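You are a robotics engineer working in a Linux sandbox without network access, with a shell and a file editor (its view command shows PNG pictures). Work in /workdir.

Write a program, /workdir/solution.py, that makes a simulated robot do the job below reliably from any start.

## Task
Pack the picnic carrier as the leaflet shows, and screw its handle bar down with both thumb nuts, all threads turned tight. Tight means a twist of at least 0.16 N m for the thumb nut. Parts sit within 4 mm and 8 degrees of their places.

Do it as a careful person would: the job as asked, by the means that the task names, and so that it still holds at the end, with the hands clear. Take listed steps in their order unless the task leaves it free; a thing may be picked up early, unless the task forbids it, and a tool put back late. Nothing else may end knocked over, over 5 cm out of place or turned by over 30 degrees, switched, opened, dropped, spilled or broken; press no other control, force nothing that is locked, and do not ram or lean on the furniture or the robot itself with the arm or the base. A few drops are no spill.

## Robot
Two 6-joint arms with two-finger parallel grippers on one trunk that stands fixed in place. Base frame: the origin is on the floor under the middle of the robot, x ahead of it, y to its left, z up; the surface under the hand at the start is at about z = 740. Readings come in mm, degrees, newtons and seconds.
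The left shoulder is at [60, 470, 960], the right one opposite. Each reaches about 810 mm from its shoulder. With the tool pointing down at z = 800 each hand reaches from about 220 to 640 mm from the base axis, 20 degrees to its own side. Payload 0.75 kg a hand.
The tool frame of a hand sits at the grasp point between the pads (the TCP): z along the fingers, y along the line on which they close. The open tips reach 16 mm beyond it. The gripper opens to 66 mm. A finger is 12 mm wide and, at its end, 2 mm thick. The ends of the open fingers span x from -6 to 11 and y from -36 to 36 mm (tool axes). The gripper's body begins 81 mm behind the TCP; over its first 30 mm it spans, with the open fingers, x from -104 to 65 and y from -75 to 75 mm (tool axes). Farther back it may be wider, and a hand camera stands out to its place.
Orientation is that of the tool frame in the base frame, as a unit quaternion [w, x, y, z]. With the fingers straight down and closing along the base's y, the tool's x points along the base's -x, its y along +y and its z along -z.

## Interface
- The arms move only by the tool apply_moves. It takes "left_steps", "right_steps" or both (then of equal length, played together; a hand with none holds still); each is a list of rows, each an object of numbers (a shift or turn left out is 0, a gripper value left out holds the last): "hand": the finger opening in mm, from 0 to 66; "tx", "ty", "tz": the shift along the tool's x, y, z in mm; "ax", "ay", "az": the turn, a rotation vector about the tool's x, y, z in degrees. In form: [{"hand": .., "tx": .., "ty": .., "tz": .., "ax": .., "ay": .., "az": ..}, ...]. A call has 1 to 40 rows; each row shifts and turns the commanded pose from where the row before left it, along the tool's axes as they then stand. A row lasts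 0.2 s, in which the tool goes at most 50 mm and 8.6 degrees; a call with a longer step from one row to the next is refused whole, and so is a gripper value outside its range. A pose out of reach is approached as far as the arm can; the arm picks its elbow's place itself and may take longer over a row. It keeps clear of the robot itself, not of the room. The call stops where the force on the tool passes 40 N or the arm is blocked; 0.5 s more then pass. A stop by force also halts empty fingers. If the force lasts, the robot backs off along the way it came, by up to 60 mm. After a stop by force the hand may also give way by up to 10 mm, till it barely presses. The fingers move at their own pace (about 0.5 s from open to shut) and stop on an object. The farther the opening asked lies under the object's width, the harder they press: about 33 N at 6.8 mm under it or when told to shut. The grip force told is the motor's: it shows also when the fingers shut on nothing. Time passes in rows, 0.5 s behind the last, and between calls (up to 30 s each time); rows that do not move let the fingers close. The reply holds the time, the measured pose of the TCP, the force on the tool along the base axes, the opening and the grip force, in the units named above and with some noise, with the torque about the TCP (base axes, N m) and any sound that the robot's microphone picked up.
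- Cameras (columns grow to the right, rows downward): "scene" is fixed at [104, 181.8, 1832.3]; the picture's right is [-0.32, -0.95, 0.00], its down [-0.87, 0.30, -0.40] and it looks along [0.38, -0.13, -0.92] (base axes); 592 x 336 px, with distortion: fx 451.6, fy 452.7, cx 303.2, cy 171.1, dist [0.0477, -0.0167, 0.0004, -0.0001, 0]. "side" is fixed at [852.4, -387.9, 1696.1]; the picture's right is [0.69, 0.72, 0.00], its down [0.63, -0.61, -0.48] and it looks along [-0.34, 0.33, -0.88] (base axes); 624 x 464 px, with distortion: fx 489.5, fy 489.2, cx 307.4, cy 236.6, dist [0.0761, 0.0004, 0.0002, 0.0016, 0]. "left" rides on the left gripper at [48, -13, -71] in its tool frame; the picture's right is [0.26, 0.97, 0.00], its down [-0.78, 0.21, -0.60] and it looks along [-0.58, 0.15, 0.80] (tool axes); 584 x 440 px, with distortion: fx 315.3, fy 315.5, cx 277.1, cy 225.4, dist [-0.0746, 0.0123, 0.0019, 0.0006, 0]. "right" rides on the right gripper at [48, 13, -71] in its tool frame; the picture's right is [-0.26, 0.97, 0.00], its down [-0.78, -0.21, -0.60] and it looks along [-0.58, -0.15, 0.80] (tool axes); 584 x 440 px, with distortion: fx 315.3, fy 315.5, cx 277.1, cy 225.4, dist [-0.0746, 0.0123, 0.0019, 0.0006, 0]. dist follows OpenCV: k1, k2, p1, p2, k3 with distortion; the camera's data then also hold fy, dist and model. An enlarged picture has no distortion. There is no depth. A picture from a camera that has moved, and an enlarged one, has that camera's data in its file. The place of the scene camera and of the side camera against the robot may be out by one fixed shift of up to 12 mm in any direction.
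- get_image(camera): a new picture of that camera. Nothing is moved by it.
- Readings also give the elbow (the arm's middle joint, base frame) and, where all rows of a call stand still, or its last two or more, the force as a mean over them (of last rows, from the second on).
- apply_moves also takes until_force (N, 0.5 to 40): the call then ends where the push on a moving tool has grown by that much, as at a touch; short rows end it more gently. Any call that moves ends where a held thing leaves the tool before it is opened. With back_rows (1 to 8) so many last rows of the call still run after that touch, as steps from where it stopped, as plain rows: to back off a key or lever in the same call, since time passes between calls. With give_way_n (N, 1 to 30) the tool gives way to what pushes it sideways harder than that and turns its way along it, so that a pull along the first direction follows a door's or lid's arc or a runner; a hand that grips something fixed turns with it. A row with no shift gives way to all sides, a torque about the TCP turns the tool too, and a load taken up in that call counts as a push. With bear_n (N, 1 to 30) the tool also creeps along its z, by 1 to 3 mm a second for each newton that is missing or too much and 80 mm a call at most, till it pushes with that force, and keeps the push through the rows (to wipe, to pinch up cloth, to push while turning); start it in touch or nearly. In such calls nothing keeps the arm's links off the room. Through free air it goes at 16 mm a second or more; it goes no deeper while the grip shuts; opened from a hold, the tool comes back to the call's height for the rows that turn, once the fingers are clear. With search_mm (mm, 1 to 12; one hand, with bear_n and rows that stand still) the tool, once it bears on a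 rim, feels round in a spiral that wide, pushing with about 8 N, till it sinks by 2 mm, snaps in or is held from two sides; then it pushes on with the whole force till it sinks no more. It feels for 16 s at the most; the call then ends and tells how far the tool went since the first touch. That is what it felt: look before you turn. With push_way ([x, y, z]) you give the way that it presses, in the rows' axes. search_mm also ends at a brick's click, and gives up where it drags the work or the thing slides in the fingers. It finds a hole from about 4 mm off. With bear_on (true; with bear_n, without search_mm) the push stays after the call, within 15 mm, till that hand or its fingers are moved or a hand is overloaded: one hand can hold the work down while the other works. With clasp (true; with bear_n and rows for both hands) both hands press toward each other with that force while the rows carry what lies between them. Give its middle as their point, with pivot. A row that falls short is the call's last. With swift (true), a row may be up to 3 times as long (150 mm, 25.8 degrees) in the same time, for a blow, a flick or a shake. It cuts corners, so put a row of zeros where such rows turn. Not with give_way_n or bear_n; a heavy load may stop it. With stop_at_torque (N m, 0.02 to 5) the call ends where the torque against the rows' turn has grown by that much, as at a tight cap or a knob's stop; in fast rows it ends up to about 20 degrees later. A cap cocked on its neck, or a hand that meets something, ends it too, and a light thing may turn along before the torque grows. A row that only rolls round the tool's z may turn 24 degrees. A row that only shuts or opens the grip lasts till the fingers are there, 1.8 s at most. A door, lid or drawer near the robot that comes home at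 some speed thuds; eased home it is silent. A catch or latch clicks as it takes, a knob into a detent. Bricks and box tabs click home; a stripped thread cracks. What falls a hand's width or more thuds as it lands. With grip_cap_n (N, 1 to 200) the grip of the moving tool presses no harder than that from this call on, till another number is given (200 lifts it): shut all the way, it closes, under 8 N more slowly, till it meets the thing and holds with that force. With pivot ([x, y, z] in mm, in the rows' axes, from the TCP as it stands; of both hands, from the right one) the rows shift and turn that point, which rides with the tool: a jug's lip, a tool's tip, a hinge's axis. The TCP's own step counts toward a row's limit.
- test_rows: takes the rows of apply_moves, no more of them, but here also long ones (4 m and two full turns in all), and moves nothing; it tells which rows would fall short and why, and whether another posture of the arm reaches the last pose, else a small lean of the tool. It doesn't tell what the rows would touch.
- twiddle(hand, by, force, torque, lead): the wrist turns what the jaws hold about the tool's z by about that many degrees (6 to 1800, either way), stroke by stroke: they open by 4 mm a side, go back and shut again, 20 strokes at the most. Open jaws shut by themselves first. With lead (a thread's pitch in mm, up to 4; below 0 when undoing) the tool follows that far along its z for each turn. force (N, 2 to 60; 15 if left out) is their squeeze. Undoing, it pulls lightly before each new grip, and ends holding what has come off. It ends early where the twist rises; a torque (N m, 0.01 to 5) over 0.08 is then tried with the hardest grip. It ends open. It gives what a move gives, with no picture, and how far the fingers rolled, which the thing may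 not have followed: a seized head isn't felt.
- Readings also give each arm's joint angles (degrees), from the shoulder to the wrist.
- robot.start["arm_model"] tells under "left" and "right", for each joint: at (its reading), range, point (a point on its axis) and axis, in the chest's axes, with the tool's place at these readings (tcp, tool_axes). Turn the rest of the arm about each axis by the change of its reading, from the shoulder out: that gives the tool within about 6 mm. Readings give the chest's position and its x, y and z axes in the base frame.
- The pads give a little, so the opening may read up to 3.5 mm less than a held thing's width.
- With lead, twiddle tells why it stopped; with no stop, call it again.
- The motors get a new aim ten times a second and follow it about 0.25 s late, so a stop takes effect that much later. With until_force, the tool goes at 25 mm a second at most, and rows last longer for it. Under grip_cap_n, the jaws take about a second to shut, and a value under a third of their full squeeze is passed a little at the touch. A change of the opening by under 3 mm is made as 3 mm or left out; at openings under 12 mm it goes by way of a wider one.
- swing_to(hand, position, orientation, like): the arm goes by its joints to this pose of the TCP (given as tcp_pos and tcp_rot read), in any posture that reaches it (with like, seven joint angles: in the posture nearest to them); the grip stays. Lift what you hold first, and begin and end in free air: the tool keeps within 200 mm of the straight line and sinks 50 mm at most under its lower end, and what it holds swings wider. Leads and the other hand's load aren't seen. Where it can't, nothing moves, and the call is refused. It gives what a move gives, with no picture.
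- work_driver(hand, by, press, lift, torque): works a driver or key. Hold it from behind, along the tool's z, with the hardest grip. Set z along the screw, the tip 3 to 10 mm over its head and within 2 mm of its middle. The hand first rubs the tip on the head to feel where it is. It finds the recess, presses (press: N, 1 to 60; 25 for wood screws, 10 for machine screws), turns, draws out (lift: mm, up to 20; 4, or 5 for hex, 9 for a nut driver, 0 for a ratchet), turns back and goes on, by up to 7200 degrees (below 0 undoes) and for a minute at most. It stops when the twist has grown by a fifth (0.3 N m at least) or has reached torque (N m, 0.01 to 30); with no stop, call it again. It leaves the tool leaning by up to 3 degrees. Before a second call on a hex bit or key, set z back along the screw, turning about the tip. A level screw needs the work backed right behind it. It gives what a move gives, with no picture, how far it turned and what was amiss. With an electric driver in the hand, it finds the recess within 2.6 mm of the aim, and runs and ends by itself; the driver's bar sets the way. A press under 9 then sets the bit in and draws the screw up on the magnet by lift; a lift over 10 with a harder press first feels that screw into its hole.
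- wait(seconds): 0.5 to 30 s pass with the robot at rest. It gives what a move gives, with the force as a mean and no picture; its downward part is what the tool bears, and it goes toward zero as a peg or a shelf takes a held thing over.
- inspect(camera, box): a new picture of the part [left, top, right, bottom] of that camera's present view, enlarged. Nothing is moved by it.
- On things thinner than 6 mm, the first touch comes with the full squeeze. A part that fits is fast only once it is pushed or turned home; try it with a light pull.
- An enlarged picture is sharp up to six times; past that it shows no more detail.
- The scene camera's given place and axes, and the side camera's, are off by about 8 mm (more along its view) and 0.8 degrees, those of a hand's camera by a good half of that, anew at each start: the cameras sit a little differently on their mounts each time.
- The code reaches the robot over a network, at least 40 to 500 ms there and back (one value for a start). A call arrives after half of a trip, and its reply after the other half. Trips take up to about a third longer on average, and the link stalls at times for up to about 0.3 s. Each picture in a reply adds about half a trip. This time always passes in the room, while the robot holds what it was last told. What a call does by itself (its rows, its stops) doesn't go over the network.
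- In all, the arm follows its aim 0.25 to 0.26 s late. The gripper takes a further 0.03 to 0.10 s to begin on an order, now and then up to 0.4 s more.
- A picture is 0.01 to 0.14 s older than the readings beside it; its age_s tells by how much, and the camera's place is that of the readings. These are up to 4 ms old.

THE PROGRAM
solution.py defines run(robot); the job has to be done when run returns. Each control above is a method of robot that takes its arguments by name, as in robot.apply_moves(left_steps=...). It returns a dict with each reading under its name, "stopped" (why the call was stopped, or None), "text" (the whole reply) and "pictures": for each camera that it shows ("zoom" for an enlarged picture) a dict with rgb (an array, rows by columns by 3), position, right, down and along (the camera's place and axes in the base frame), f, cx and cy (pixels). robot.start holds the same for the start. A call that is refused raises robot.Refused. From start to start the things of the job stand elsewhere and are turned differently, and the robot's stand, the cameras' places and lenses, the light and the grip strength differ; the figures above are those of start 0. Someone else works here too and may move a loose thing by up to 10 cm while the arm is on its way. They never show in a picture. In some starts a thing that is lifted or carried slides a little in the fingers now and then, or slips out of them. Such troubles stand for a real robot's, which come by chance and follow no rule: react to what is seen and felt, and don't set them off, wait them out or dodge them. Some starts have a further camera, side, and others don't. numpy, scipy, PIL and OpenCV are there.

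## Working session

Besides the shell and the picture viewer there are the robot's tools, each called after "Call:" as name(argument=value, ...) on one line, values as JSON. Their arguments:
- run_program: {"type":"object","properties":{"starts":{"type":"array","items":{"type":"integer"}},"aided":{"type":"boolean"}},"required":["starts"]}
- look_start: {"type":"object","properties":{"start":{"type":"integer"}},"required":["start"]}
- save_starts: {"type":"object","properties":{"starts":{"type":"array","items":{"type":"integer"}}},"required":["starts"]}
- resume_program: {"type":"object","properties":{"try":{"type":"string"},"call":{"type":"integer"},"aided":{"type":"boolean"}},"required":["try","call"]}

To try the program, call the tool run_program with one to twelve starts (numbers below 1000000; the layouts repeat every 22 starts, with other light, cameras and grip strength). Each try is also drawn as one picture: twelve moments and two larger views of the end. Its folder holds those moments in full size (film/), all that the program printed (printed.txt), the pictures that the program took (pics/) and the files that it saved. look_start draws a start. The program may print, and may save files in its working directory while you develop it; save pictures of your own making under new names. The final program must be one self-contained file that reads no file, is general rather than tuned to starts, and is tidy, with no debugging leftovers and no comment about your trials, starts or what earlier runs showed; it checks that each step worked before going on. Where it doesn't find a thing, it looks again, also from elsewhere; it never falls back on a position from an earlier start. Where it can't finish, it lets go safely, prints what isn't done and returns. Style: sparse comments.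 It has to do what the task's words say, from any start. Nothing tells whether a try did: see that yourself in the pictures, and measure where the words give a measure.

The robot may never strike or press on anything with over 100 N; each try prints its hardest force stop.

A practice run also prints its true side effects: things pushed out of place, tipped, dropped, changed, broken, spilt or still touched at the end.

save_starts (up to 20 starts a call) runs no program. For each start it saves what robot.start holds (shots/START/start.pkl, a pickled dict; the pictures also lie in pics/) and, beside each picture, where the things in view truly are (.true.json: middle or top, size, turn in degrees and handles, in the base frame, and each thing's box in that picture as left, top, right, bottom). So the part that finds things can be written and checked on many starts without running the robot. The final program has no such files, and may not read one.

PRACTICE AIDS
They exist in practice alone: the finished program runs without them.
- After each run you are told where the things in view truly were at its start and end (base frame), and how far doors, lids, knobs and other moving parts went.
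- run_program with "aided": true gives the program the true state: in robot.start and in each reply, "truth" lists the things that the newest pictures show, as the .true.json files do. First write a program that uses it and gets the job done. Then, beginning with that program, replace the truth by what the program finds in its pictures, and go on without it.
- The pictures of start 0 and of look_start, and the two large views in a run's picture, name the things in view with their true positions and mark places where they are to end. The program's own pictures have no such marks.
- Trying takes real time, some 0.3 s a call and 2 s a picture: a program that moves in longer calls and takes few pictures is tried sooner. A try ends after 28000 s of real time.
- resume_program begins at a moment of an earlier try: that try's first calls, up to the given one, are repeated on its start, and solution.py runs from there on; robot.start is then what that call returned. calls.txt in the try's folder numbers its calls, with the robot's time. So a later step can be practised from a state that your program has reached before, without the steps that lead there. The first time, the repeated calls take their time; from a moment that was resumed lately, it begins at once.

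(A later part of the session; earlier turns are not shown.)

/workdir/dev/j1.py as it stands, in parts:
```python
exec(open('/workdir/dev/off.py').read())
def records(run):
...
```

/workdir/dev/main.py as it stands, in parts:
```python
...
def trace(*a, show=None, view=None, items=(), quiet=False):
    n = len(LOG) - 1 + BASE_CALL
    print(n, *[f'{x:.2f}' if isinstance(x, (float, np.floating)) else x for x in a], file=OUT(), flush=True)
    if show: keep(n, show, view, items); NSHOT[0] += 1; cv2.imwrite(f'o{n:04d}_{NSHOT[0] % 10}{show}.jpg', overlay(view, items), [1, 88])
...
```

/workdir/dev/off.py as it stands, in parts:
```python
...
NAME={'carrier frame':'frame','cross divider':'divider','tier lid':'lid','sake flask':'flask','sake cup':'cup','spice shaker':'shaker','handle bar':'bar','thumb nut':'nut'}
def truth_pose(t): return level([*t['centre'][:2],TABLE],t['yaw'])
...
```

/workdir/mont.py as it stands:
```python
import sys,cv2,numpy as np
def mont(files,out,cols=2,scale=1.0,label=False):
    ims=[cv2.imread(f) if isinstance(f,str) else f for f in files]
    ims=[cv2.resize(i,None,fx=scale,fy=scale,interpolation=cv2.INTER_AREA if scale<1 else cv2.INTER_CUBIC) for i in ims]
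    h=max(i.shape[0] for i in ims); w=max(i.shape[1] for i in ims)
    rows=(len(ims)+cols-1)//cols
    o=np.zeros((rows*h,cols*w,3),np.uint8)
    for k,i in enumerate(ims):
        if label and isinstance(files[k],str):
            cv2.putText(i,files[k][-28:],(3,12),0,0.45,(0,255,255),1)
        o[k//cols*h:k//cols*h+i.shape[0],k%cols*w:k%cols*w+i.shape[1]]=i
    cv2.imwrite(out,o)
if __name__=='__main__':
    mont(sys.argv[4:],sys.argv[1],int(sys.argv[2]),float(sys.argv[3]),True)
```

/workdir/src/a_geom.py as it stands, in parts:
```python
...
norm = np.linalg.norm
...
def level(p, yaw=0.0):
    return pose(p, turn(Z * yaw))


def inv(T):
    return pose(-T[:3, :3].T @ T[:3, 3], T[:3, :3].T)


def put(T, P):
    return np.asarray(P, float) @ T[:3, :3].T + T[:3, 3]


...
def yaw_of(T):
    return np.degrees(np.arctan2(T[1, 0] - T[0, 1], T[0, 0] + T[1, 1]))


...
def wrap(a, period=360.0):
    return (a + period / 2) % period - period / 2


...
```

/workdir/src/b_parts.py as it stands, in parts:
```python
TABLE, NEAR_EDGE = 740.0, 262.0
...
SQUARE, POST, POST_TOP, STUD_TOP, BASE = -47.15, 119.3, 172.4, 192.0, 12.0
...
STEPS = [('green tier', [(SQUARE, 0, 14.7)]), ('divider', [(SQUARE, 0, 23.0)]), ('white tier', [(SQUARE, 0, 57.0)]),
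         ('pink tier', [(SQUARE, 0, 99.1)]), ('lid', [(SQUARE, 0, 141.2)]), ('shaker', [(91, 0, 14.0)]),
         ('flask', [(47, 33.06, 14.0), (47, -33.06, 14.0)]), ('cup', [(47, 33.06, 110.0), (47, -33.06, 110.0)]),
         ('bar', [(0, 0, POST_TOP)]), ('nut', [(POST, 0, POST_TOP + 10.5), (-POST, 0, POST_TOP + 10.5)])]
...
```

```bash
cd /workdir; ls runs/030_start1 | grep -v '^o\|^cp' ; cat runs/030_start1/printed.txt | tail -20; ls dev; python3 - <<'E'
import pickle
L=pickle.load(open('runs/030_start1/log.pkl','rb'))
print(len(L))
for n,k,r in L[::-1]:
    if r.get('truth'):
        print(n, r['truth']); break
print(L[0][2]['truth'])
E
```

```text
calls.txt
film
film.png
log.pkl
pics
printed.txt
shots.pkl
solution.py
trace.txt
FINISHED real 664
END []
a_geom.py
b1.py
bundle.py
c1.py
c2.py
c3.py
c4.py
dry.py
ed.py
f0.py
f1.py
f2.py
g1.py
g2.py
j1.py
k1.py
k2.py
k3.py
k4.py
k5.py
k6.py
labx.py
lg.py
m1.py
m2.py
main.py
mkstate.py
off.py
p1.py
p2.py
rec.py
rect.py
st016.pkl
state.py
t1.py
t2.py
tools.py
x1.py
x2.py
x3.py
x4.py
xlib.py
y1.py
y2.py
y3.py
y4.py
y5.py
y6.py
y7.py
y8.py
y9.py
z1.py
748
apply_moves [{'name': 'carrier frame', 'centre': [327.0, 24.0, 836.0], 'size': [254.0, 136.0, 192.0], 'yaw': 95.0, 'tilt': 0, 'foot_top_z': [740.0, 932.0]}, {'name': 'green tier', 'centre': [331.0, -23.0, 778.0], 'size': [110.0, 110.0, 46.0], 'yaw': -85.0, 'tilt': 0, 'foot_top_z': [755.0, 801.0]}, {'name': 'white tier', 'centre': [330.0, -23.0, 820.0], 'size': [110.0, 110.0, 46.0], 'yaw': -85.0, 'tilt': 0, 'foot_top_z': [797.0, 843.0]}, {'name': 'pink tier', 'centre': [329.0, -23.0, 862.0], 'size': [110.0, 110.0, 46.0], 'yaw': 95.0, 'tilt': 0, 'foot_top_z': [839.0, 885.0]}, {'name': 'cross divider', 'centre': [331.0, -24.0, 778.0], 'size': [98.0, 98.0, 31.0], 'yaw': -173.0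, 'tilt': 0, 'foot_top_z': [763.0, 794.0]}, {'name': 'tier lid', 'centre': [328.0, -23.0, 895.0], 'size': [110.0, 110.0, 29.0], 'yaw': -85.0, 'tilt': 0, 'foot_top_z': [881.0, 910.0]}, {'name': 'sake flask', 'centre': [355.0, 75.0, 812.0], 'size': [44.0, 44.0, 116.0], 'yaw': 177.0, 'tilt': 0, 'foot_top_z': [754.0, 870.0]}, {'name': 'sake cup', 'centre': [354.0, 74.0, 864.0], 'size': [43.0, 43.0, 29.0], 'yaw': 65.0, 'tilt': 0, 'foot_top_z': [850.0, 879.0]}, {'name': 'sake flask', 'centre': [291.0, 68.0, 812.0], 'size': [44.0, 44.0, 116.0], 'yaw': 39.0, 'tilt': 0, 'foot_top_z': [754.0, 870.0]}, {'name': 'sake cup', 'centre': [289.0, 67.0, 864.0], 'size': [43.0, 43.0, 29.0], 'yaw': -159.0, 'tilt': 0, 'foot_top_z': [850.0, 879.0]}, {'name': 'spice shaker', 'centre': [318.0, 115.0, 794.0], 'size': [28.0, 28.0, 80.0], 'yaw': -121.0, 'tilt': 0, 'foot_top_z': [754.0, 834.0]}, {'name': 'handle bar', 'centre': [328.0, 25.0, 938.0], 'size': [262.0, 36.0, 49.0], 'yaw': 95.0, 'tilt': 0, 'foot_top_z': [913.0, 962.0], 'handles': [[328.0, 25.0, 955.0]]}, {'name': 'thumb nut', 'centre': [317.0, 143.0, 931.0], 'size': [27.0, 27.0, 16.0], 'yaw': -150.0, 'tilt': 0, 'foot_top_z': [923.0, 939.0]}, {'name': 'thumb nut', 'centre': [336.0, -94.0, 931.0], 'size': [27.0, 27.0, 16.0], 'yaw': 162.0, 'tilt': 0, 'foot_top_z': [923.0, 939.0]}]
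[{'name': 'carrier frame', 'centre': [431.0, 146.0, 836.0], 'size': [254.0, 136.0, 192.0], 'yaw': 66.0, 'tilt': 0, 'foot_top_z': [740.0, 932.0]}, {'name': 'green tier', 'centre': [594.0, 617.0, 763.0], 'size': [110.0, 110.0, 46.0], 'yaw': 42.0, 'tilt': 0, 'foot_top_z': [740.0, 786.0]}, {'name': 'white tier', 'centre': [335.0, 600.0, 763.0], 'size': [110.0, 110.0, 46.0], 'yaw': -166.0, 'tilt': 0, 'foot_top_z': [740.0, 786.0]}, {'name': 'pink tier', 'centre': [600.0, 419.0, 763.0], 'size': [110.0, 110.0, 46.0], 'yaw': -171.0, 'tilt': 0, 'foot_top_z': [740.0, 786.0]}, {'name': 'cross divider', 'centre': [330.0, -94.0, 755.0], 'size': [98.0, 98.0, 31.0], 'yaw': 73.0, 'tilt': 0, 'foot_top_z': [740.0, 771.0]}, {'name': 'tier lid', 'centre': [431.0, 409.0, 754.0], 'size': [110.0, 110.0, 29.0], 'yaw': -129.0, 'tilt': 0, 'foot_top_z': [740.0, 769.0]}, {'name': 'sake flask', 'centre': [624.0, 309.0, 798.0], 'size': [44.0, 44.0, 116.0], 'yaw': 82.0, 'tilt': 0, 'foot_top_z': [740.0, 856.0]}, {'name': 'sake cup', 'centre': [595.0, 46.0, 754.0], 'size': [43.0, 43.0, 29.0], 'yaw': -57.0, 'tilt': 0, 'foot_top_z': [740.0, 769.0]}, {'name': 'sake flask', 'centre': [503.0, -111.0, 798.0], 'size': [44.0, 44.0, 116.0], 'yaw': 5.0, 'tilt': 0, 'foot_top_z': [740.0, 856.0]}, {'name': 'sake cup', 'centre': [607.0, 130.0, 754.0], 'size': [43.0, 43.0, 29.0], 'yaw': -119.0, 'tilt': 0, 'foot_top_z': [740.0, 769.0]}, {'name': 'spice shaker', 'centre': [393.0, -350.0, 780.0], 'size': [28.0, 28.0, 80.0], 'yaw': 159.0, 'tilt': 0, 'foot_top_z': [740.0, 820.0]}, {'name': 'handle bar', 'centre': [550.0, -233.0, 765.0], 'size': [262.0, 36.0, 49.0], 'yaw': -4.0, 'tilt': 0, 'foot_top_z': [740.0, 789.0], 'handles': [[550.0, -233.0, 782.0]]}, {'name': 'thumb nut', 'centre': [517.0, -373.0, 748.0], 'size': [27.0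, 27.0, 16.0], 'yaw': -61.0, 'tilt': 0, 'foot_top_z': [740.0, 756.0]}, {'name': 'thumb nut', 'centre': [364.0, -216.0, 748.0], 'size': [27.0, 27.0, 16.0], 'yaw': -22.0, 'tilt': 0, 'foot_top_z': [740.0, 756.0]}]
```

```bash
cd /workdir; cat > dev/acc.py <<'E'
exec(open('/workdir/dev/off.py').read())
import re
def final(run):
    L=pickle.load(open(run+'/log.pkl','rb'))
    seen={}
    for n,k,r in L[::-1]:
        t=r.get('truth')
        if t and len(t)>=14: return t
    return None
for run in sorted(sum([glob.glob(f'/workdir/runs/{a}*') for a in sys.argv[1:]],[])):
    t=final(run)
    if not t: print(run,'no truth'); continue
    fr=t[0]; bar=next(x for x in t if x['name']=='handle bar'); nuts=[x for x in t if x['name']=='thumb nut']
    F=truth_pose(fr)
    d=np.array(nuts[0]['centre'][:2])-nuts[1]['centre'][:2]
    if abs(norm(d)-2*POST)<3:
        y=np.degrees(np.arctan2(d[1],d[0])); y=fr['yaw']+wrap(y-fr['yaw'],180)
        c=(np.array(nuts[0]['centre'][:2])+nuts[1]['centre'][:2]+fr['centre'][:2])/3
        F=level((*c,TABLE),y)
    cps=sorted(glob.glob(run+'/cp*.pkl')); st=pickle.load(open(cps[-1],'rb'))
    names=['frame','leaflet']+[n for n,s in STEPS for _ in s]
    print('==',os.path.basename(run))
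    for x in t[1:]:
        name=NAME.get(x['name'],x['name']); p=put(inv(F),x['centre'])
        if name=='nut': continue
        seat=min(dict(STEPS)[name],key=lambda s:norm(p[:2]-s[:2]))
        est=[d['seat'] for n,d in zip(names,st['things']) if n==name and d['seat'] is not None and norm(d['seat'][:2,3]-seat[:2])<10]
        e=est[0][:2,3]-seat[:2] if est else np.zeros(2)
        print(f"{name:11s} true {p[0]-seat[0]:5.1f} {p[1]-seat[1]:5.1f} |{norm(p[:2]-seat[:2]):4.1f}| yaw {wrap(x['yaw']-yaw_of(F),90) if name.split()[-1] in('tier','lid','divider','bar') else 0:5.1f} tilt {x['tilt']} z {x['centre'][2]}   est {e[0]:5.1f} {e[1]:5.1f}")
E
python3 dev/acc.py 030
```

```text
== 030_start1
green tier  true  -0.4  -0.5 | 0.7| yaw   0.4 tilt 0 z 778.0   est  -0.6   0.7
white tier  true  -0.3   0.5 | 0.5| yaw   0.4 tilt 0 z 820.0   est  -1.3   1.4
pink tier   true  -0.2   1.5 | 1.5| yaw   0.4 tilt 0 z 862.0   est  -2.1   1.6
divider     true  -1.4  -0.5 | 1.4| yaw   2.4 tilt 0 z 778.0   est  -0.7   0.1
lid         true  -0.1   2.5 | 2.5| yaw   0.4 tilt 0 z 895.0   est  -1.4   0.7
flask       true   1.2   0.8 | 1.5| yaw   0.0 tilt 0 z 812.0   est  -0.2   0.4
cup         true   0.3   1.8 | 1.9| yaw   0.0 tilt 0 z 864.0   est  -1.3   0.5
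flask       true  -0.6  -1.0 | 1.2| yaw   0.0 tilt 0 z 812.0   est  -1.7  -0.7
cup         true  -1.5   1.1 | 1.8| yaw   0.0 tilt 0 z 864.0   est  -2.8  -0.1
shaker      true   0.1   1.4 | 1.4| yaw   0.0 tilt 0 z 794.0   est  -0.1   0.4
bar         true   0.6  -1.4 | 1.5| yaw   0.4 tilt 0 z 938.0   est  -0.6  -1.2
== 030_start2
green tier  true   0.4  -0.4 | 0.6| yaw   0.1 tilt 0 z 778.0   est   0.1  -0.4
white tier  true   1.4  -1.5 | 2.0| yaw   0.1 tilt 0 z 820.0   est  -0.8  -0.2
pink tier   true   2.4  -2.5 | 3.4| yaw   0.1 tilt 0 z 862.0   est   0.3  -0.1
divider     true   1.4  -0.5 | 1.5| yaw  -0.9 tilt 0 z 778.0   est   1.2  -0.2
lid         true   3.4  -2.5 | 4.2| yaw   0.1 tilt 0 z 895.0   est   2.1  -2.1
flask       true  -0.5  -0.6 | 0.8| yaw   0.0 tilt 0 z 812.0   est  -0.6   0.0
cup         true   0.5  -0.6 | 0.8| yaw   0.0 tilt 0 z 864.0   est   1.0   0.6
flask       true  -0.7   0.5 | 0.9| yaw   0.0 tilt 0 z 812.0   est   0.2   0.5
cup         true   0.2  -0.6 | 0.6| yaw   0.0 tilt 0 z 864.0   est   0.4   1.0
shaker      true  -0.6  -0.0 | 0.6| yaw   0.0 tilt 0 z 794.0   est  -0.0   0.2
bar         true   1.3  -1.0 | 1.7| yaw   0.1 tilt 0 z 938.0   est   1.3  -0.8
== 030_start4
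green tier  true   1.1  -0.1 | 1.1| yaw  -0.2 tilt 0 z 778.0   est   0.5   0.8
white tier  true  -0.0   0.8 | 0.8| yaw  -0.2 tilt 0 z 820.0   est   0.2  -0.6
pink tier   true  -0.0   0.8 | 0.8| yaw  -0.2 tilt 0 z 862.0   est  -1.5  -0.2
divider     true   2.1  -1.0 | 2.4| yaw  -0.2 tilt 0 z 778.0   est   1.2   0.0
lid         true  -0.1   1.8 | 1.8| yaw  -0.2 tilt 0 z 895.0   est  -1.8   1.5
flask       true   0.9  -0.8 | 1.2| yaw   0.0 tilt 0 z 812.0   est   0.8  -0.6
cup         true  -0.8   1.1 | 1.3| yaw   0.0 tilt 0 z 864.0   est  -1.0   0.2
flask       true  -0.7   0.1 | 0.7| yaw   0.0 tilt 0 z 812.0   est  -0.8   0.4
cup         true   1.9   0.3 | 1.9| yaw   0.0 tilt 0 z 864.0   est   0.6  -0.3
shaker      true   0.2   0.1 | 0.2| yaw   0.0 tilt 0 z 794.0   est  -0.1  -0.0
bar         true   1.0   0.1 | 1.0| yaw  -0.2 tilt 0 z 938.0   est  -0.2  -0.1
== 030_start5
green tier  true   1.1  -0.6 | 1.3| yaw   0.5 tilt 0 z 778.0   est   0.2  -0.3
white tier  true   2.1  -1.6 | 2.7| yaw   0.5 tilt 0 z 820.0   est   0.4   0.0
pink tier   true   3.1  -2.6 | 4.1| yaw   0.5 tilt 0 z 862.0   est   0.7  -0.7
divider     true   2.1  -0.6 | 2.2| yaw  -0.5 tilt 0 z 778.0   est   0.5  -0.1
lid         true   3.1  -2.6 | 4.1| yaw   0.5 tilt 0 z 895.0   est   1.2  -1.0
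flask       true   0.7   0.7 | 1.0| yaw   0.0 tilt 0 z 812.0   est   0.2   0.9
cup         true   0.3  -1.5 | 1.5| yaw   0.0 tilt 0 z 864.0   est  -0.3   1.5
flask       true   1.3   0.5 | 1.4| yaw   0.0 tilt 0 z 812.0   est   1.1   0.5
cup         true   0.7  -0.3 | 0.8| yaw   0.0 tilt 0 z 864.0   est   0.8   1.5
shaker      true  -0.0  -0.8 | 0.8| yaw   0.0 tilt 0 z 794.0   est  -0.3  -0.0
bar         true   2.0   1.0 | 2.2| yaw   0.5 tilt 0 z 938.0   est   1.2   1.5
== 030_start6
green tier  true   0.4   0.0 | 0.4| yaw  -0.6 tilt 0 z 778.0   est  -0.3  -0.7
white tier  true   1.4   1.1 | 1.8| yaw  -0.6 tilt 0 z 820.0   est  -0.1  -0.2
pink tier   true   1.4   1.1 | 1.8| yaw  -0.6 tilt 0 z 862.0   est   1.5   0.2
divider     true   0.4   0.0 | 0.4| yaw   0.4 tilt 0 z 778.0   est  -1.0  -0.8
lid         true   2.4   2.1 | 3.2| yaw  -0.6 tilt 0 z 895.0   est   2.0   0.5
flask       true  -1.3   1.0 | 1.6| yaw   0.0 tilt 0 z 812.0   est  -0.7   0.6
cup         true  -1.3   2.0 | 2.4| yaw   0.0 tilt 0 z 864.0   est  -1.6   0.3
flask       true  -0.0  -0.0 | 0.1| yaw   0.0 tilt 0 z 812.0   est  -0.7  -0.4
cup         true  -0.0  -0.0 | 0.1| yaw   0.0 tilt 0 z 864.0   est  -0.1  -0.6
shaker      true  -0.6  -0.2 | 0.6| yaw   0.0 tilt 0 z 794.0   est  -0.0  -0.1
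bar         true  -0.7   1.0 | 1.2| yaw  -0.6 tilt 0 z 938.0   est   0.1   0.2
== 030_start7
green tier  true   0.1   0.8 | 0.8| yaw   0.4 tilt 0 z 778.0   est  -1.2   0.2
white tier  true   0.1   0.8 | 0.8| yaw  -0.6 tilt 0 z 820.0   est  -1.4   1.3
pink tier   true   1.1  -0.2 | 1.2| yaw  -0.6 tilt 0 z 862.0   est  -1.8   0.5
divider     true   0.1   1.8 | 1.8| yaw  -0.6 tilt 0 z 778.0   est  -1.1   0.5
lid         true   2.2  -1.1 | 2.4| yaw  -0.6 tilt 0 z 895.0   est  -1.5  -0.8
flask       true   0.2  -0.9 | 0.9| yaw   0.0 tilt 0 z 812.0   est  -0.3  -0.9
cup         true  -1.2   0.2 | 1.2| yaw   0.0 tilt 0 z 864.0   est  -0.9  -0.1
flask       true  -1.2   0.2 | 1.2| yaw   0.0 tilt 0 z 812.0   est  -0.9   0.0
cup         true  -1.8  -0.9 | 2.0| yaw   0.0 tilt 0 z 864.0   est  -0.6  -1.5
shaker      true  -0.0   1.3 | 1.3| yaw   0.0 tilt 0 z 794.0   est   0.2   0.5
bar         true   1.0   0.0 | 1.0| yaw  -0.6 tilt 0 z 938.0   est  -0.7  -1.8
```

```bash
cd /workdir; cat > dev/tc.py <<'E'
exec(open('/workdir/dev/off.py').read())
run='/workdir/runs/'+sys.argv[1]
L=pickle.load(open(run+'/log.pkl','rb'))
tr={}
for l in open(run+'/trace.txt'):
    w=l.split()
    if w[0].isdigit() and w[1] in('aligned','wiggled','bottom','centred','RESULT','took','carrier'): tr.setdefault(int(w[0]),[]).append(' '.join(w[1:])[:70])
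last=None
for i,(n,k,r) in enumerate(L):
    if not int(sys.argv[2])<=i<=int(sys.argv[3]): continue
    t=r.get('truth')
    s=''
    if t:
        d={x['name']:x for x in t}
        s=' '.join(f"{nm[:5]}:{d[nm]['centre'][0]:.0f},{d[nm]['centre'][1]:.0f},{d[nm]['centre'][2]:.0f}" if nm in d and (nm=='carrier frame' or d[nm]['centre'][2]>770) else '-' for nm in('carrier frame','green tier','white tier','pink tier','tier lid'))
    if s!=last or i in tr: print(i,n[:5],s if s!=last else '',' | '.join(tr.get(i,[])))
    last=s
E
python3 dev/tc.py 030_start5 125 235
```

```text
125 get_i carri:333,-3,836 green:331,43,797 - - - carrier 0.55 461 [ 0.68 0.69 0.77 -0.11 -0.04 0.05]
126 apply carri:333,-3,836 green:333,45,787 - - - 
127 get_i carri:333,-3,836 green:332,45,786 - - - carrier 0.55 412 [-0.1 0.02 -0.12 0.01 -0.02 0.03]
128 apply carri:333,-3,836 green:333,43,784 - - - 
129 apply carri:333,-3,836 green:334,42,784 - - - 
130 apply carri:333,-3,836 green:333,45,785 - - - 
131 apply carri:333,-3,836 green:332,44,785 - - - 
132 apply carri:333,-3,836 green:333,43,784 - - - aligned [-0.06 -0.35 5.85 -0.2 0.06 0.1 ]
133 apply carri:333,-3,836 green:334,43,780 - - - wiggled -1.80 [ 1.06 -0.16 0.79 0.17 -0.16 -0.22]
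134 apply carri:333,-3,836 green:334,43,779 - - - 
135 get_i  carrier 0.51 360 [ 0.15 0.24 0.3 0.02 -0.01 -0. ] | bottom [ 0.04 -0.05 0.31 -0.05 0.47 -0.05]
136 apply carri:333,-3,836 green:333,44,779 - - - 
137 apply carri:333,-3,836 green:334,43,781 - - - centred [ 0.04 0.42 2.24 0.1 0.25 -0.32]
138 apply carri:333,-3,836 green:333,44,778 - - - 
141 get_i  carrier 0.66 395 [-0.09 -0.35 -0.2 0.03 0.08 0. ] | RESULT green tier 0.37 0.63 [ 0.2 -0.32 -0.02 -0.36 -0.27 0.11]
149 apply  took divider right tilt 0.00 gap 2.90 [ 0.73 0.52 0.56 0.14 0.14 -0.08
151 get_i  carrier 0.58 196 [-0.87 -0.83 0.11 0.11 -0.05 0.05]
153 get_i  carrier 0.55 186 [-0.08 0.03 -0.31 -0.01 0.01 0.18]
155 apply  aligned [ 0.44 -0.11 41.21 -0.11 0.03 -0.09]
156 apply  wiggled 32 [ 0.24 0.64 33.01 0.05 0.01 0.04]
158 get_i  carrier 0.53 144 [-0. 0.01 0.08 -0.01 0.02 -0.16] | bottom [-1.71 0.23 -0.02 0.29 0.15 0.2 ]
159 apply  centred [-0.51 0.05 -0.16 0.1 0.01 -0.14]
163 get_i  carrier 0.65 745 [ 0.13 0.54 0.28 -0.29 -0.1 -0.1 ] | RESULT divider 0.63 0.76 [ 0.47 -0.06 0.99 -0.14 0.02 -0.14]
170 apply  took white tier left tilt 0.00 gap 4.20 [-0.52 -0.71 0.2 0.17 -0.02 -0
171 apply carri:333,-3,836 green:333,44,778 white:333,44,841 - - 
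172 get_i carri:333,-3,836 green:333,44,778 white:333,44,840 - - carrier 0.60 608 [ 0.63 0.33 -0.48 0.2 0.13 -0.02]
173 apply carri:333,-3,836 green:333,44,778 white:333,43,830 - - 
174 get_i carri:333,-3,836 green:333,44,778 white:332,43,830 - - carrier 0.60 570 [ 0.18 0.09 0.03 0.02 0.02 -0.01]
175 apply carri:333,-3,836 green:333,44,778 white:332,44,827 - - 
176 apply carri:333,-3,836 green:333,44,778 white:333,43,826 - - 
177 apply carri:333,-3,836 green:333,44,778 white:332,45,823 - - 
178 apply carri:333,-3,836 green:333,44,778 white:333,45,827 - - 
179 apply carri:333,-3,836 green:333,44,778 white:333,44,828 - - aligned [ 0.25 0.59 7.57 -0. 0.16 -0.17]
180 apply carri:333,-3,836 green:333,44,778 white:332,44,822 - - wiggled -1.80 [-1.14 -0.17 1.37 -0.02 -0.06 0.27]
181 apply carri:333,-3,836 green:333,44,778 white:332,43,820 - - 
182 get_i  carrier 0.58 552 [-0.1 -0.03 0.4 -0.03 -0.01 0.01] | bottom [ 0.45 -0.5 -0.23 0.13 -0.04 -0.01]
183 apply carri:333,-3,836 green:333,43,778 white:333,43,820 - - 
184 apply carri:333,-3,836 green:333,43,778 white:332,43,821 - - 
185 apply carri:333,-3,836 green:333,43,778 white:333,44,820 - - centred [ 0.11 0.21 -0.66 0.15 -0.11 -0.08]
186 apply carri:333,-3,836 green:333,43,778 white:333,43,820 - - 
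189 get_i  carrier 0.63 581 [ 0.01 -0.16 -0.84 -0. -0.03 0.07] | RESULT white tier 0.46 0.75 [ 0.37 0.05 0.09 -0.11 -0.22 -0.1 ]
198 apply  took pink tier left tilt 10.00 gap 4.20 [-0.81 -0.17 0.54 -0.17 0.13 -
199 apply carri:333,-3,836 green:333,43,778 white:333,43,820 pink :330,44,882 - 
200 get_i  carrier 0.73 189 [ 0.19 -1.54 -0.3 0.08 -0.13 -0.07]
201 apply carri:333,-3,836 green:333,43,778 white:333,43,820 pink :332,43,871 - 
202 get_i  carrier 0.75 197 [-0.61 -0.08 0. -0.02 -0.02 -0. ]
203 apply carri:333,-3,836 green:333,43,778 white:333,43,820 pink :333,42,868 - 
204 apply carri:333,-3,836 green:333,43,778 white:333,43,820 pink :331,42,868 - 
205 apply carri:333,-3,836 green:333,43,778 white:333,43,820 pink :331,42,869 - aligned [-0.63 0.18 6. 0.13 0.12 -0.09]
206 apply carri:333,-3,836 green:333,43,778 white:333,42,820 pink :333,41,862 - wiggled -1.80 [ 1.34 -0.21 -0.72 -0.03 -0.06 0.2 ]
208 get_i  carrier 0.62 197 [ 0.54 0.3 0.07 -0.02 0.11 0. ] | bottom [ 1.76 0.74 -0.88 0.39 -0.24 0.1 ]
209 apply carri:333,-3,836 green:333,43,778 white:333,42,820 pink :333,43,863 - centred [-0.57 0.13 -0.46 0.22 0.19 0.08]
210 apply carri:333,-3,836 green:333,43,778 white:333,42,820 pink :332,43,862 - 
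213 get_i  carrier 0.71 552 [-0.27 -0.03 -0.26 0.06 -0.05 0.04] | RESULT pink tier 0.55 0.72 [ 0.7 -0.73 0.48 -0.31 -0.26 0.02]
219 apply  took lid left tilt 0.00 gap 22.10 [-0.6 -0.02 0.63 -0.21 -0.34 0.12] q
220 apply carri:333,-3,836 green:333,43,778 white:333,42,820 pink :332,43,862 tier :331,41,916 
221 get_i  carrier 0.73 58 [-0.67 -0.42 0.51 0.01 0.08 -0.26]
222 apply carri:333,-3,836 green:333,43,778 white:333,42,820 pink :332,43,862 tier :334,42,904 
223 get_i carri:333,-3,836 green:333,43,778 white:333,42,820 pink :332,43,862 tier :334,43,904 carrier 0.68 60 [ 0.1 -0.26 -0.13 0.01 0.01 -0.14]
224 apply carri:333,-3,836 green:333,43,778 white:333,42,820 pink :332,43,862 tier :334,42,901 
225 apply carri:333,-3,836 green:333,43,778 white:333,42,820 pink :332,43,862 tier :332,41,900 
226 apply carri:333,-3,836 green:333,43,778 white:333,42,820 pink :332,43,862 tier :332,41,903 aligned [-0.2 -0.59 6.94 0.02 -0.01 -0.3 ]
227 apply carri:333,-3,836 green:333,43,778 white:333,42,820 pink :333,42,862 tier :333,41,896 wiggled -2 [ 0.84 0.15 -0.03 -0.06 -0.15 -0.22]
229 get_i carri:333,-3,836 green:333,43,778 white:333,42,820 pink :332,42,862 tier :333,41,896 carrier 0.75 62 [ 0.36 0.38 0.12 0.01 -0.01 0.04] | bottom [ 1.8 -0.91 0.38 -0.06 -0.59 1.15]
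230 apply carri:333,-3,836 green:333,43,778 white:333,42,820 pink :332,42,862 tier :333,42,896 centred [-0.38 -0.05 0.92 -0.08 0.26 0.09]
231 apply carri:333,-3,836 green:333,43,778 white:333,42,820 pink :332,42,862 tier :333,42,895 
234 get_i  carrier 0.66 184 [-0.2 0.43 -0.38 0.03 0.01 0.27] | RESULT lid 0.47 0.62 [ 1.2 -0.99 0.15 -0.21 0.01 0.2 ]
```

```bash
cd /workdir; ls runs/030_start5/ | grep -E '^o0(1[2-9]|2[0-3])' | tr '\n' ' '; cat mont.py
```

```text
o0125_3held.jpg o0125_4carrier.jpg o0127_5held.jpg o0127_6carrier.jpg o0135_7held.jpg o0135_8carrier.jpg o0141_0result.jpg o0141_9carrier.jpg o0144_1spot.jpg o0151_2held.jpg o0151_3carrier.jpg o0153_4held.jpg o0153_5carrier.jpg o0158_6held.jpg o0158_7carrier.jpg o0163_8carrier.jpg o0163_9result.jpg o0166_0spot.jpg o0172_1held.jpg o0172_2carrier.jpg o0174_3held.jpg o0174_4carrier.jpg o0182_5held.jpg o0182_6carrier.jpg o0189_7carrier.jpg o0189_8result.jpg o0191_9spot.jpg o0200_0held.jpg o0200_1carrier.jpg o0202_2held.jpg o0202_3carrier.jpg o0208_4held.jpg o0208_5carrier.jpg o0213_6carrier.jpg o0213_7result.jpg o0215_8spot.jpg o0221_0carrier.jpg o0221_9held.jpg o0223_1held.jpg o0223_2carrier.jpg o0229_3held.jpg o0229_4carrier.jpg o0234_5carrier.jpg o0234_6result.jpg o0237_7spot.jpg import sys,cv2,numpy as np
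def mont(files,out,cols=2,scale=1.0,label=False):
    ims=[cv2.imread(f) if isinstance(f,str) else f for f in files]
    ims=[cv2.resize(i,None,fx=scale,fy=scale,interpolation=cv2.INTER_AREA if scale<1 else cv2.INTER_CUBIC) for i in ims]
    h=max(i.shape[0] for i in ims); w=max(i.shape[1] for i in ims)
    rows=(len(ims)+cols-1)//cols
    o=np.zeros((rows*h,cols*w,3),np.uint8)
    for k,i in enumerate(ims):
        if label and isinstance(files[k],str):
            cv2.putText(i,files[k][-28:],(3,12),0,0.45,(0,255,255),1)
        o[k//cols*h:k//cols*h+i.shape[0],k%cols*w:k%cols*w+i.shape[1]]=i
    cv2.imwrite(out,o)
if __name__=='__main__':
    mont(sys.argv[4:],sys.argv[1],int(sys.argv[2]),float(sys.argv[3]),True)
```

```bash
cd /workdir; python3 dev/tc.py 030_start5 235 900 | grep carri: | cut -c1-200; echo; python3 dev/tc.py 030_start2 170 900 | grep carri: | cut -c1-200
```

```text
235 apply carri:333,-3,836 green:333,43,778 white:333,42,820 pink :332,42,862 tier :333,42,895 
402 get_i carri:333,-3,836 green:333,43,778 white:333,42,820 pink :333,42,862 tier :333,42,895 carrier 0.51 187 [-0.25 -0.85 1.24 -0.01 -0.02 0.49] | bottom [-1.71 1.39 -0.56 -0.59 0.18 -0.21]
436 apply carri:332,-4,836 green:332,43,778 white:332,42,820 pink :332,41,862 tier :332,42,895 
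445 apply carri:333,-4,836 green:333,42,778 white:332,42,820 pink :332,41,862 tier :332,41,896 
446 apply carri:333,-4,836 green:333,42,778 white:332,42,820 pink :332,41,862 tier :332,41,895 
453 apply carri:333,-4,836 green:333,42,778 white:332,41,820 pink :332,41,862 tier :332,41,895 
454 apply carri:332,-5,836 green:332,42,778 white:332,41,820 pink :332,40,862 tier :332,41,895 
461 apply carri:332,-5,836 green:332,42,778 white:332,41,820 pink :332,40,862 tier :331,40,895 
462 apply carri:332,-5,836 green:332,41,778 white:332,40,820 pink :332,40,862 tier :332,40,896 
463 apply carri:332,-5,836 green:332,41,778 white:332,40,820 pink :332,40,862 tier :332,39,895 
470 apply carri:332,-5,836 green:332,41,778 white:332,40,820 pink :332,40,862 tier :332,39,896 
471 apply carri:332,-6,836 green:332,41,778 white:332,40,820 pink :332,40,862 tier :332,39,895 
476 apply carri:332,-5,836 green:332,41,778 white:332,40,820 pink :332,40,862 tier :332,39,895 
477 apply carri:331,-6,836 green:332,41,778 white:332,40,820 pink :331,39,862 tier :331,39,895 
482 apply carri:331,-6,836 green:331,40,778 white:331,40,820 pink :331,39,862 tier :331,39,895 
483 apply carri:331,-6,836 green:331,40,778 white:331,39,820 pink :331,39,862 tier :331,39,895 
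566 apply carri:331,-6,836 green:331,40,778 white:331,40,820 pink :330,39,862 tier :330,39,895 
573 apply carri:331,-6,836 green:331,40,778 white:331,39,820 pink :330,39,862 tier :330,39,895 
587 apply carri:330,-6,836 green:330,41,778 white:329,40,820 pink :329,39,862 tier :328,39,895 
594 apply carri:330,-5,836 green:329,41,778 white:329,40,820 pink :328,40,862 tier :327,39,896 
595 apply carri:329,-5,836 green:329,41,778 white:328,40,820 pink :328,40,862 tier :327,40,896 
596 apply carri:329,-5,836 green:329,41,778 white:328,41,820 pink :328,40,862 tier :327,40,895 
600 apply carri:329,-5,836 green:329,41,778 white:328,41,820 pink :327,40,862 tier :326,40,896 
601 apply carri:329,-5,836 green:329,41,778 white:328,41,820 pink :327,40,862 tier :327,40,895 
607 apply carri:329,-5,836 green:328,42,778 white:328,41,820 pink :327,40,862 tier :326,40,896 
608 apply carri:328,-5,836 green:327,42,778 white:326,41,820 pink :325,40,862 tier :325,40,896 
609 apply carri:328,-4,836 green:327,42,778 white:326,41,820 pink :325,40,862 tier :325,40,895 
613 apply carri:328,-4,836 green:327,42,778 white:326,41,820 pink :325,40,862 tier :324,40,895 
622 apply carri:328,-4,836 green:327,42,778 white:326,41,820 pink :325,40,862 tier :325,40,896 
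623 apply carri:328,-4,836 green:327,42,778 white:326,41,820 pink :325,40,862 tier :325,40,895 

170 apply carri:351,-6,836 - - - - 
176 apply carri:351,-6,836 green:345,38,793 - - - 
178 apply carri:351,-6,836 green:353,43,785 - - - 
180 apply carri:351,-6,836 green:352,43,784 - - - 
181 apply carri:351,-6,836 green:351,42,784 - - - 
182 apply carri:351,-6,836 green:350,43,782 - - - 
183 apply carri:351,-6,836 green:351,41,784 - - - aligned [-0.01 -0.11 5.78 -0.05 0.07 -0.06]
184 apply carri:351,-6,836 green:351,40,779 - - - wiggled -1.80 [ 0.58 -1.24 0.37 -0.38 -0.16 -0.2 ]
187 apply carri:351,-6,836 green:351,41,779 - - - centred [-0.12 -0.33 0.51 0.08 0.09 0.08]
188 apply carri:351,-6,836 green:351,41,778 - - - 
219 apply carri:351,-6,836 green:351,41,779 - - - wiggled 32 [ 1.22 -1.55 36.72 -0.56 -0.46 -0.11]
221 apply carri:351,-6,836 green:351,41,778 - - - 
229 apply carri:351,-6,836 green:352,40,778 - - - wiggled 32 [ 2.52 -1.07 36.85 -0.45 -0.44 -0.15]
316 apply carri:351,-6,836 green:352,40,778 white:353,35,842 - - 
318 apply carri:351,-6,836 green:352,40,778 white:351,39,828 - - 
320 apply carri:351,-6,836 green:352,40,778 white:350,40,826 - - 
321 apply carri:351,-6,836 green:352,40,778 white:350,40,827 - - 
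323 apply carri:351,-6,836 green:352,40,778 white:350,40,828 - - 
324 apply carri:351,-6,836 green:352,40,778 white:353,41,827 - - 
325 apply carri:351,-6,836 green:352,40,778 white:353,42,827 - - 
326 apply carri:351,-6,836 green:352,40,778 white:351,41,827 - - aligned [ 0.44 0.15 6.88 -0.18 0.02 0.12]
327 apply carri:351,-6,836 green:352,40,778 white:352,40,823 - - wiggled -1.80 [ 1.29 -1.2 2.78 -0.41 -0.32 0.22]
329 apply carri:351,-6,836 green:352,40,778 white:352,39,831 - - 
330 apply carri:351,-6,836 green:352,40,778 white:352,41,833 - - 
332 apply carri:351,-6,836 green:352,40,778 white:352,41,830 - - 
333 apply carri:351,-6,836 green:352,40,778 white:351,42,828 - - 
334 apply carri:351,-6,836 green:352,40,778 white:352,41,828 - - 
335 apply carri:351,-6,836 green:352,40,778 white:352,41,827 - - 
336 apply carri:351,-6,836 green:352,40,778 white:351,41,827 - - aligned [ 0.68 -0.34 6.64 -0.03 0.02 0.06]
337 apply carri:351,-6,836 green:351,41,778 white:351,42,825 - - wiggled -1.80 [-0.37 0.68 3.55 -0.02 -0.21 0.04]
339 apply carri:351,-6,836 green:351,41,778 white:350,43,827 - - 
340 apply carri:351,-6,836 green:351,41,778 white:351,41,829 - - 
342 apply carri:351,-6,836 green:351,41,778 white:352,40,829 - - 
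343 apply carri:351,-6,836 green:351,41,778 white:352,41,828 - - 
344 apply carri:351,-6,836 green:351,41,778 white:352,41,827 - - aligned [ 1.14 0.07 6.71 0.1 0.11 -0.29]
345 apply carri:351,-6,836 green:352,41,778 white:353,41,820 - - wiggled -1.80 [ 1.8 -0.18 -0.37 -0.01 -0.12 -0.09]
348 apply carri:351,-6,836 green:352,41,778 white:352,42,820 - - 
349 apply carri:351,-6,836 green:352,41,778 white:353,41,820 - - 
350 apply carri:351,-6,836 green:352,41,778 white:351,42,821 - - centred [-0.69 -0.28 0.1 -0.18 -0.07 0.05]
351 apply carri:351,-6,836 green:352,41,778 white:351,42,820 - - 
385 apply carri:351,-6,836 green:352,41,778 white:351,42,820 pink :347,42,880 - 
386 get_i carri:351,-6,836 green:352,41,778 white:351,42,820 pink :347,42,879 - carrier 0.96 27 [-0.14 -0. -0.2 0.04 -0.09 -0.07]
387 apply carri:351,-6,836 green:352,41,778 white:351,42,820 pink :352,43,871 - 
388 get_i carri:351,-6,836 green:352,41,778 white:351,42,820 pink :352,43,870 - carrier 0.68 130 [-0.18 -0.02 -0.08 -0. -0.11 0.11]
389 apply carri:351,-6,836 green:352,41,778 white:351,42,820 pink :353,43,867 - 
390 apply carri:351,-6,836 green:352,41,778 white:351,42,820 pink :351,42,867 - 
391 apply carri:351,-6,836 green:352,41,778 white:351,42,820 pink :351,41,869 - 
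392 apply carri:351,-6,836 green:352,41,778 white:351,42,820 pink :351,41,868 - aligned [ 0.57 -0.6 6.76 -0.19 -0.1 0.11]
393 apply carri:351,-6,836 green:351,41,778 white:351,42,820 pink :351,42,863 - wiggled -1.80 [ 0.31 0.14 1.07 -0.2 -0.09 0.58]
394 apply carri:351,-6,836 green:351,41,778 white:351,42,820 pink :350,42,862 - 
397 apply carri:351,-6,836 green:351,41,778 white:351,42,820 pink :350,42,863 - 
398 apply carri:351,-6,836 green:351,41,778 white:351,42,820 pink :351,41,863 - centred [-0.03 -0.12 1.39 -0.02 -0.02 0.11]
399 apply carri:351,-6,836 green:351,41,778 white:351,41,820 pink :351,41,862 - 
410 apply carri:351,-6,836 green:351,41,778 white:351,41,820 pink :351,41,862 tier :349,39,916 
411 get_i carri:351,-6,836 green:351,41,778 white:351,41,820 pink :351,41,862 tier :349,39,915 carrier 0.80 31 [-0.88 -0.69 -0.31 0.09 0.03 -0.2 ]
412 apply carri:351,-6,836 green:351,41,778 white:351,41,820 pink :351,41,862 tier :350,38,904 
414 apply carri:351,-6,836 green:351,41,778 white:351,41,820 pink :351,41,862 tier :351,40,901 
415 apply carri:351,-6,836 green:351,41,778 white:351,41,820 pink :351,41,862 tier :349,39,899 
416 apply carri:351,-6,836 green:351,41,778 white:351,41,820 pink :351,41,862 tier :349,36,904 
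417 apply carri:351,-6,836 green:351,41,778 white:351,41,820 pink :351,41,862 tier :348,37,901 
418 apply carri:351,-6,836 green:351,41,778 white:351,41,820 pink :351,41,862 tier :351,38,901 
419 apply carri:351,-6,836 green:351,41,778 white:351,41,820 pink :351,41,862 tier :351,38,902 
420 apply carri:351,-6,836 green:351,41,778 white:351,41,820 pink :351,41,862 tier :349,40,900 
421 apply carri:351,-6,836 green:351,41,778 white:351,41,820 pink :351,41,862 tier :349,39,901 aligned [-0.24 0.48 6.07 -0.01 -0.02 0. ]
422 apply carri:351,-6,836 green:351,41,778 white:351,40,820 pink :351,39,862 tier :350,39,895 wiggled -2 [ 0.38 0.82 0.67 -0.04 0.09 0.35]
425 apply carri:351,-6,836 green:351,41,778 white:351,40,820 pink :350,39,862 tier :350,39,896 
426 apply carri:351,-6,836 green:351,41,778 white:351,40,820 pink :350,39,862 tier :350,40,896 
427 apply carri:351,-6,836 green:351,41,778 white:351,40,820 pink :350,39,862 tier :350,39,896 
429 apply carri:351,-6,836 green:351,41,778 white:351,40,820 pink :350,39,862 tier :350,39,895 
704 apply carri:351,-6,836 green:351,41,778 white:350,40,820 pink :350,39,862 tier :349,39,895 
716 apply carri:350,-6,836 green:350,41,778 white:350,40,820 pink :349,40,862 tier :348,39,895 
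717 apply carri:349,-5,836 green:349,42,778 white:348,41,820 pink :348,40,862 tier :347,39,895 
725 apply carri:349,-5,836 green:349,42,778 white:348,41,820 pink :347,40,862 tier :346,39,896 
726 apply carri:349,-5,836 green:349,42,778 white:348,41,820 pink :347,40,862 tier :346,39,895 
732 apply carri:349,-5,836 green:348,42,778 white:348,41,820 pink :347,40,862 tier :346,39,895 
733 apply carri:348,-3,836 green:347,44,778 white:346,43,820 pink :345,42,862 tier :344,41,895 
741 apply carri:348,-3,836 green:346,44,778 white:346,43,820 pink :345,42,862 tier :344,41,895 
749 apply carri:348,-3,836 green:346,44,778 white:345,43,820 pink :345,42,862 tier :344,41,896 
750 apply carri:348,-3,836 green:346,44,778 white:346,43,820 pink :345,42,862 tier :344,41,895 
757 apply carri:348,-3,836 green:346,44,778 white:345,43,820 pink :345,42,862 tier :344,42,895 
758 apply carri:349,-2,836 green:347,45,778 white:346,44,820 pink :345,43,862 tier :345,42,895 
765 apply carri:348,-1,836 green:345,45,778 white:345,44,820 pink :344,44,862 tier :343,43,895 
774 apply carri:348,-1,836 green:346,45,778 white:345,44,820 pink :344,44,862 tier :344,43,895 
781 apply carri:348,-1,836 green:346,45,778 white:345,44,820 pink :344,43,862 tier :344,43,895 
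782 apply carri:348,-2,836 green:346,45,778 white:345,44,820 pink :344,43,862 tier :344,43,895 
783 apply carri:348,-1,836 green:346,45,778 white:345,44,820 pink :344,43,862 tier :344,43,895 
784 apply carri:348,-1,836 green:346,45,778 white:345,44,820 pink :344,44,862 tier :344,43,895 
785 apply carri:348,-2,836 green:346,45,778 white:345,44,820 pink :344,43,862 tier :344,43,895 
786 apply carri:348,-1,836 green:346,45,778 white:345,44,820 pink :344,43,862 tier :344,43,895 
787 apply carri:348,-1,836 green:346,45,778 white:345,44,820 pink :344,44,862 tier :344,43,895 
790 apply carri:348,-2,836 green:346,45,778 white:345,44,820 pink :344,43,862 tier :344,43,895 
814 apply carri:348,-1,836 green:346,45,778 white:345,44,820 pink :344,44,862 tier :344,43,895 
821 apply carri:348,-2,836 green:346,45,778 white:345,44,820 pink :344,43,862 tier :344,43,895 
839 apply carri:348,-2,836 green:346,45,778 white:345,44,820 pink :344,43,862 tier :344,42,895 
840 apply carri:349,-2,836 green:346,44,778 white:345,43,820 pink :345,43,862 tier :344,42,895 
846 apply carri:349,-2,836 green:346,44,778 white:345,43,820 pink :345,42,862 tier :344,42,895 
847 apply carri:349,-3,836 green:346,44,778 white:346,43,820 pink :345,42,862 tier :344,41,895 
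855 apply carri:349,-3,836 green:346,44,778 white:346,43,820 pink :345,42,862 tier :345,41,895 
863 apply carri:348,-3,836 green:346,43,778 white:345,43,820 pink :345,42,862 tier :344,41,895 
868 apply carri:348,-3,836 green:346,43,778 white:345,42,820 pink :345,42,862 tier :344,41,895 
869 apply carri:348,-4,836 green:346,42,778 white:345,42,820 pink :344,41,862 tier :344,40,895 
876 apply carri:348,-4,836 green:346,42,778 white:345,41,820 pink :344,40,862 tier :344,39,895 
886 apply carri:348,-5,836 green:346,42,778 white:345,41,820 pink :344,40,862 tier :344,39,895 
```

```bash
cd /workdir/runs/030_start5; python3 ../../mont.py /tmp/m.png 3 0.8 o0135_8carrier.jpg o0141_9carrier.jpg o0182_6carrier.jpg o0189_7carrier.jpg o0208_5carrier.jpg o0213_6carrier.jpg o0229_4carrier.jpg o0234_5carrier.jpg o0234_6result.jpg
```

```text
(no output)
```

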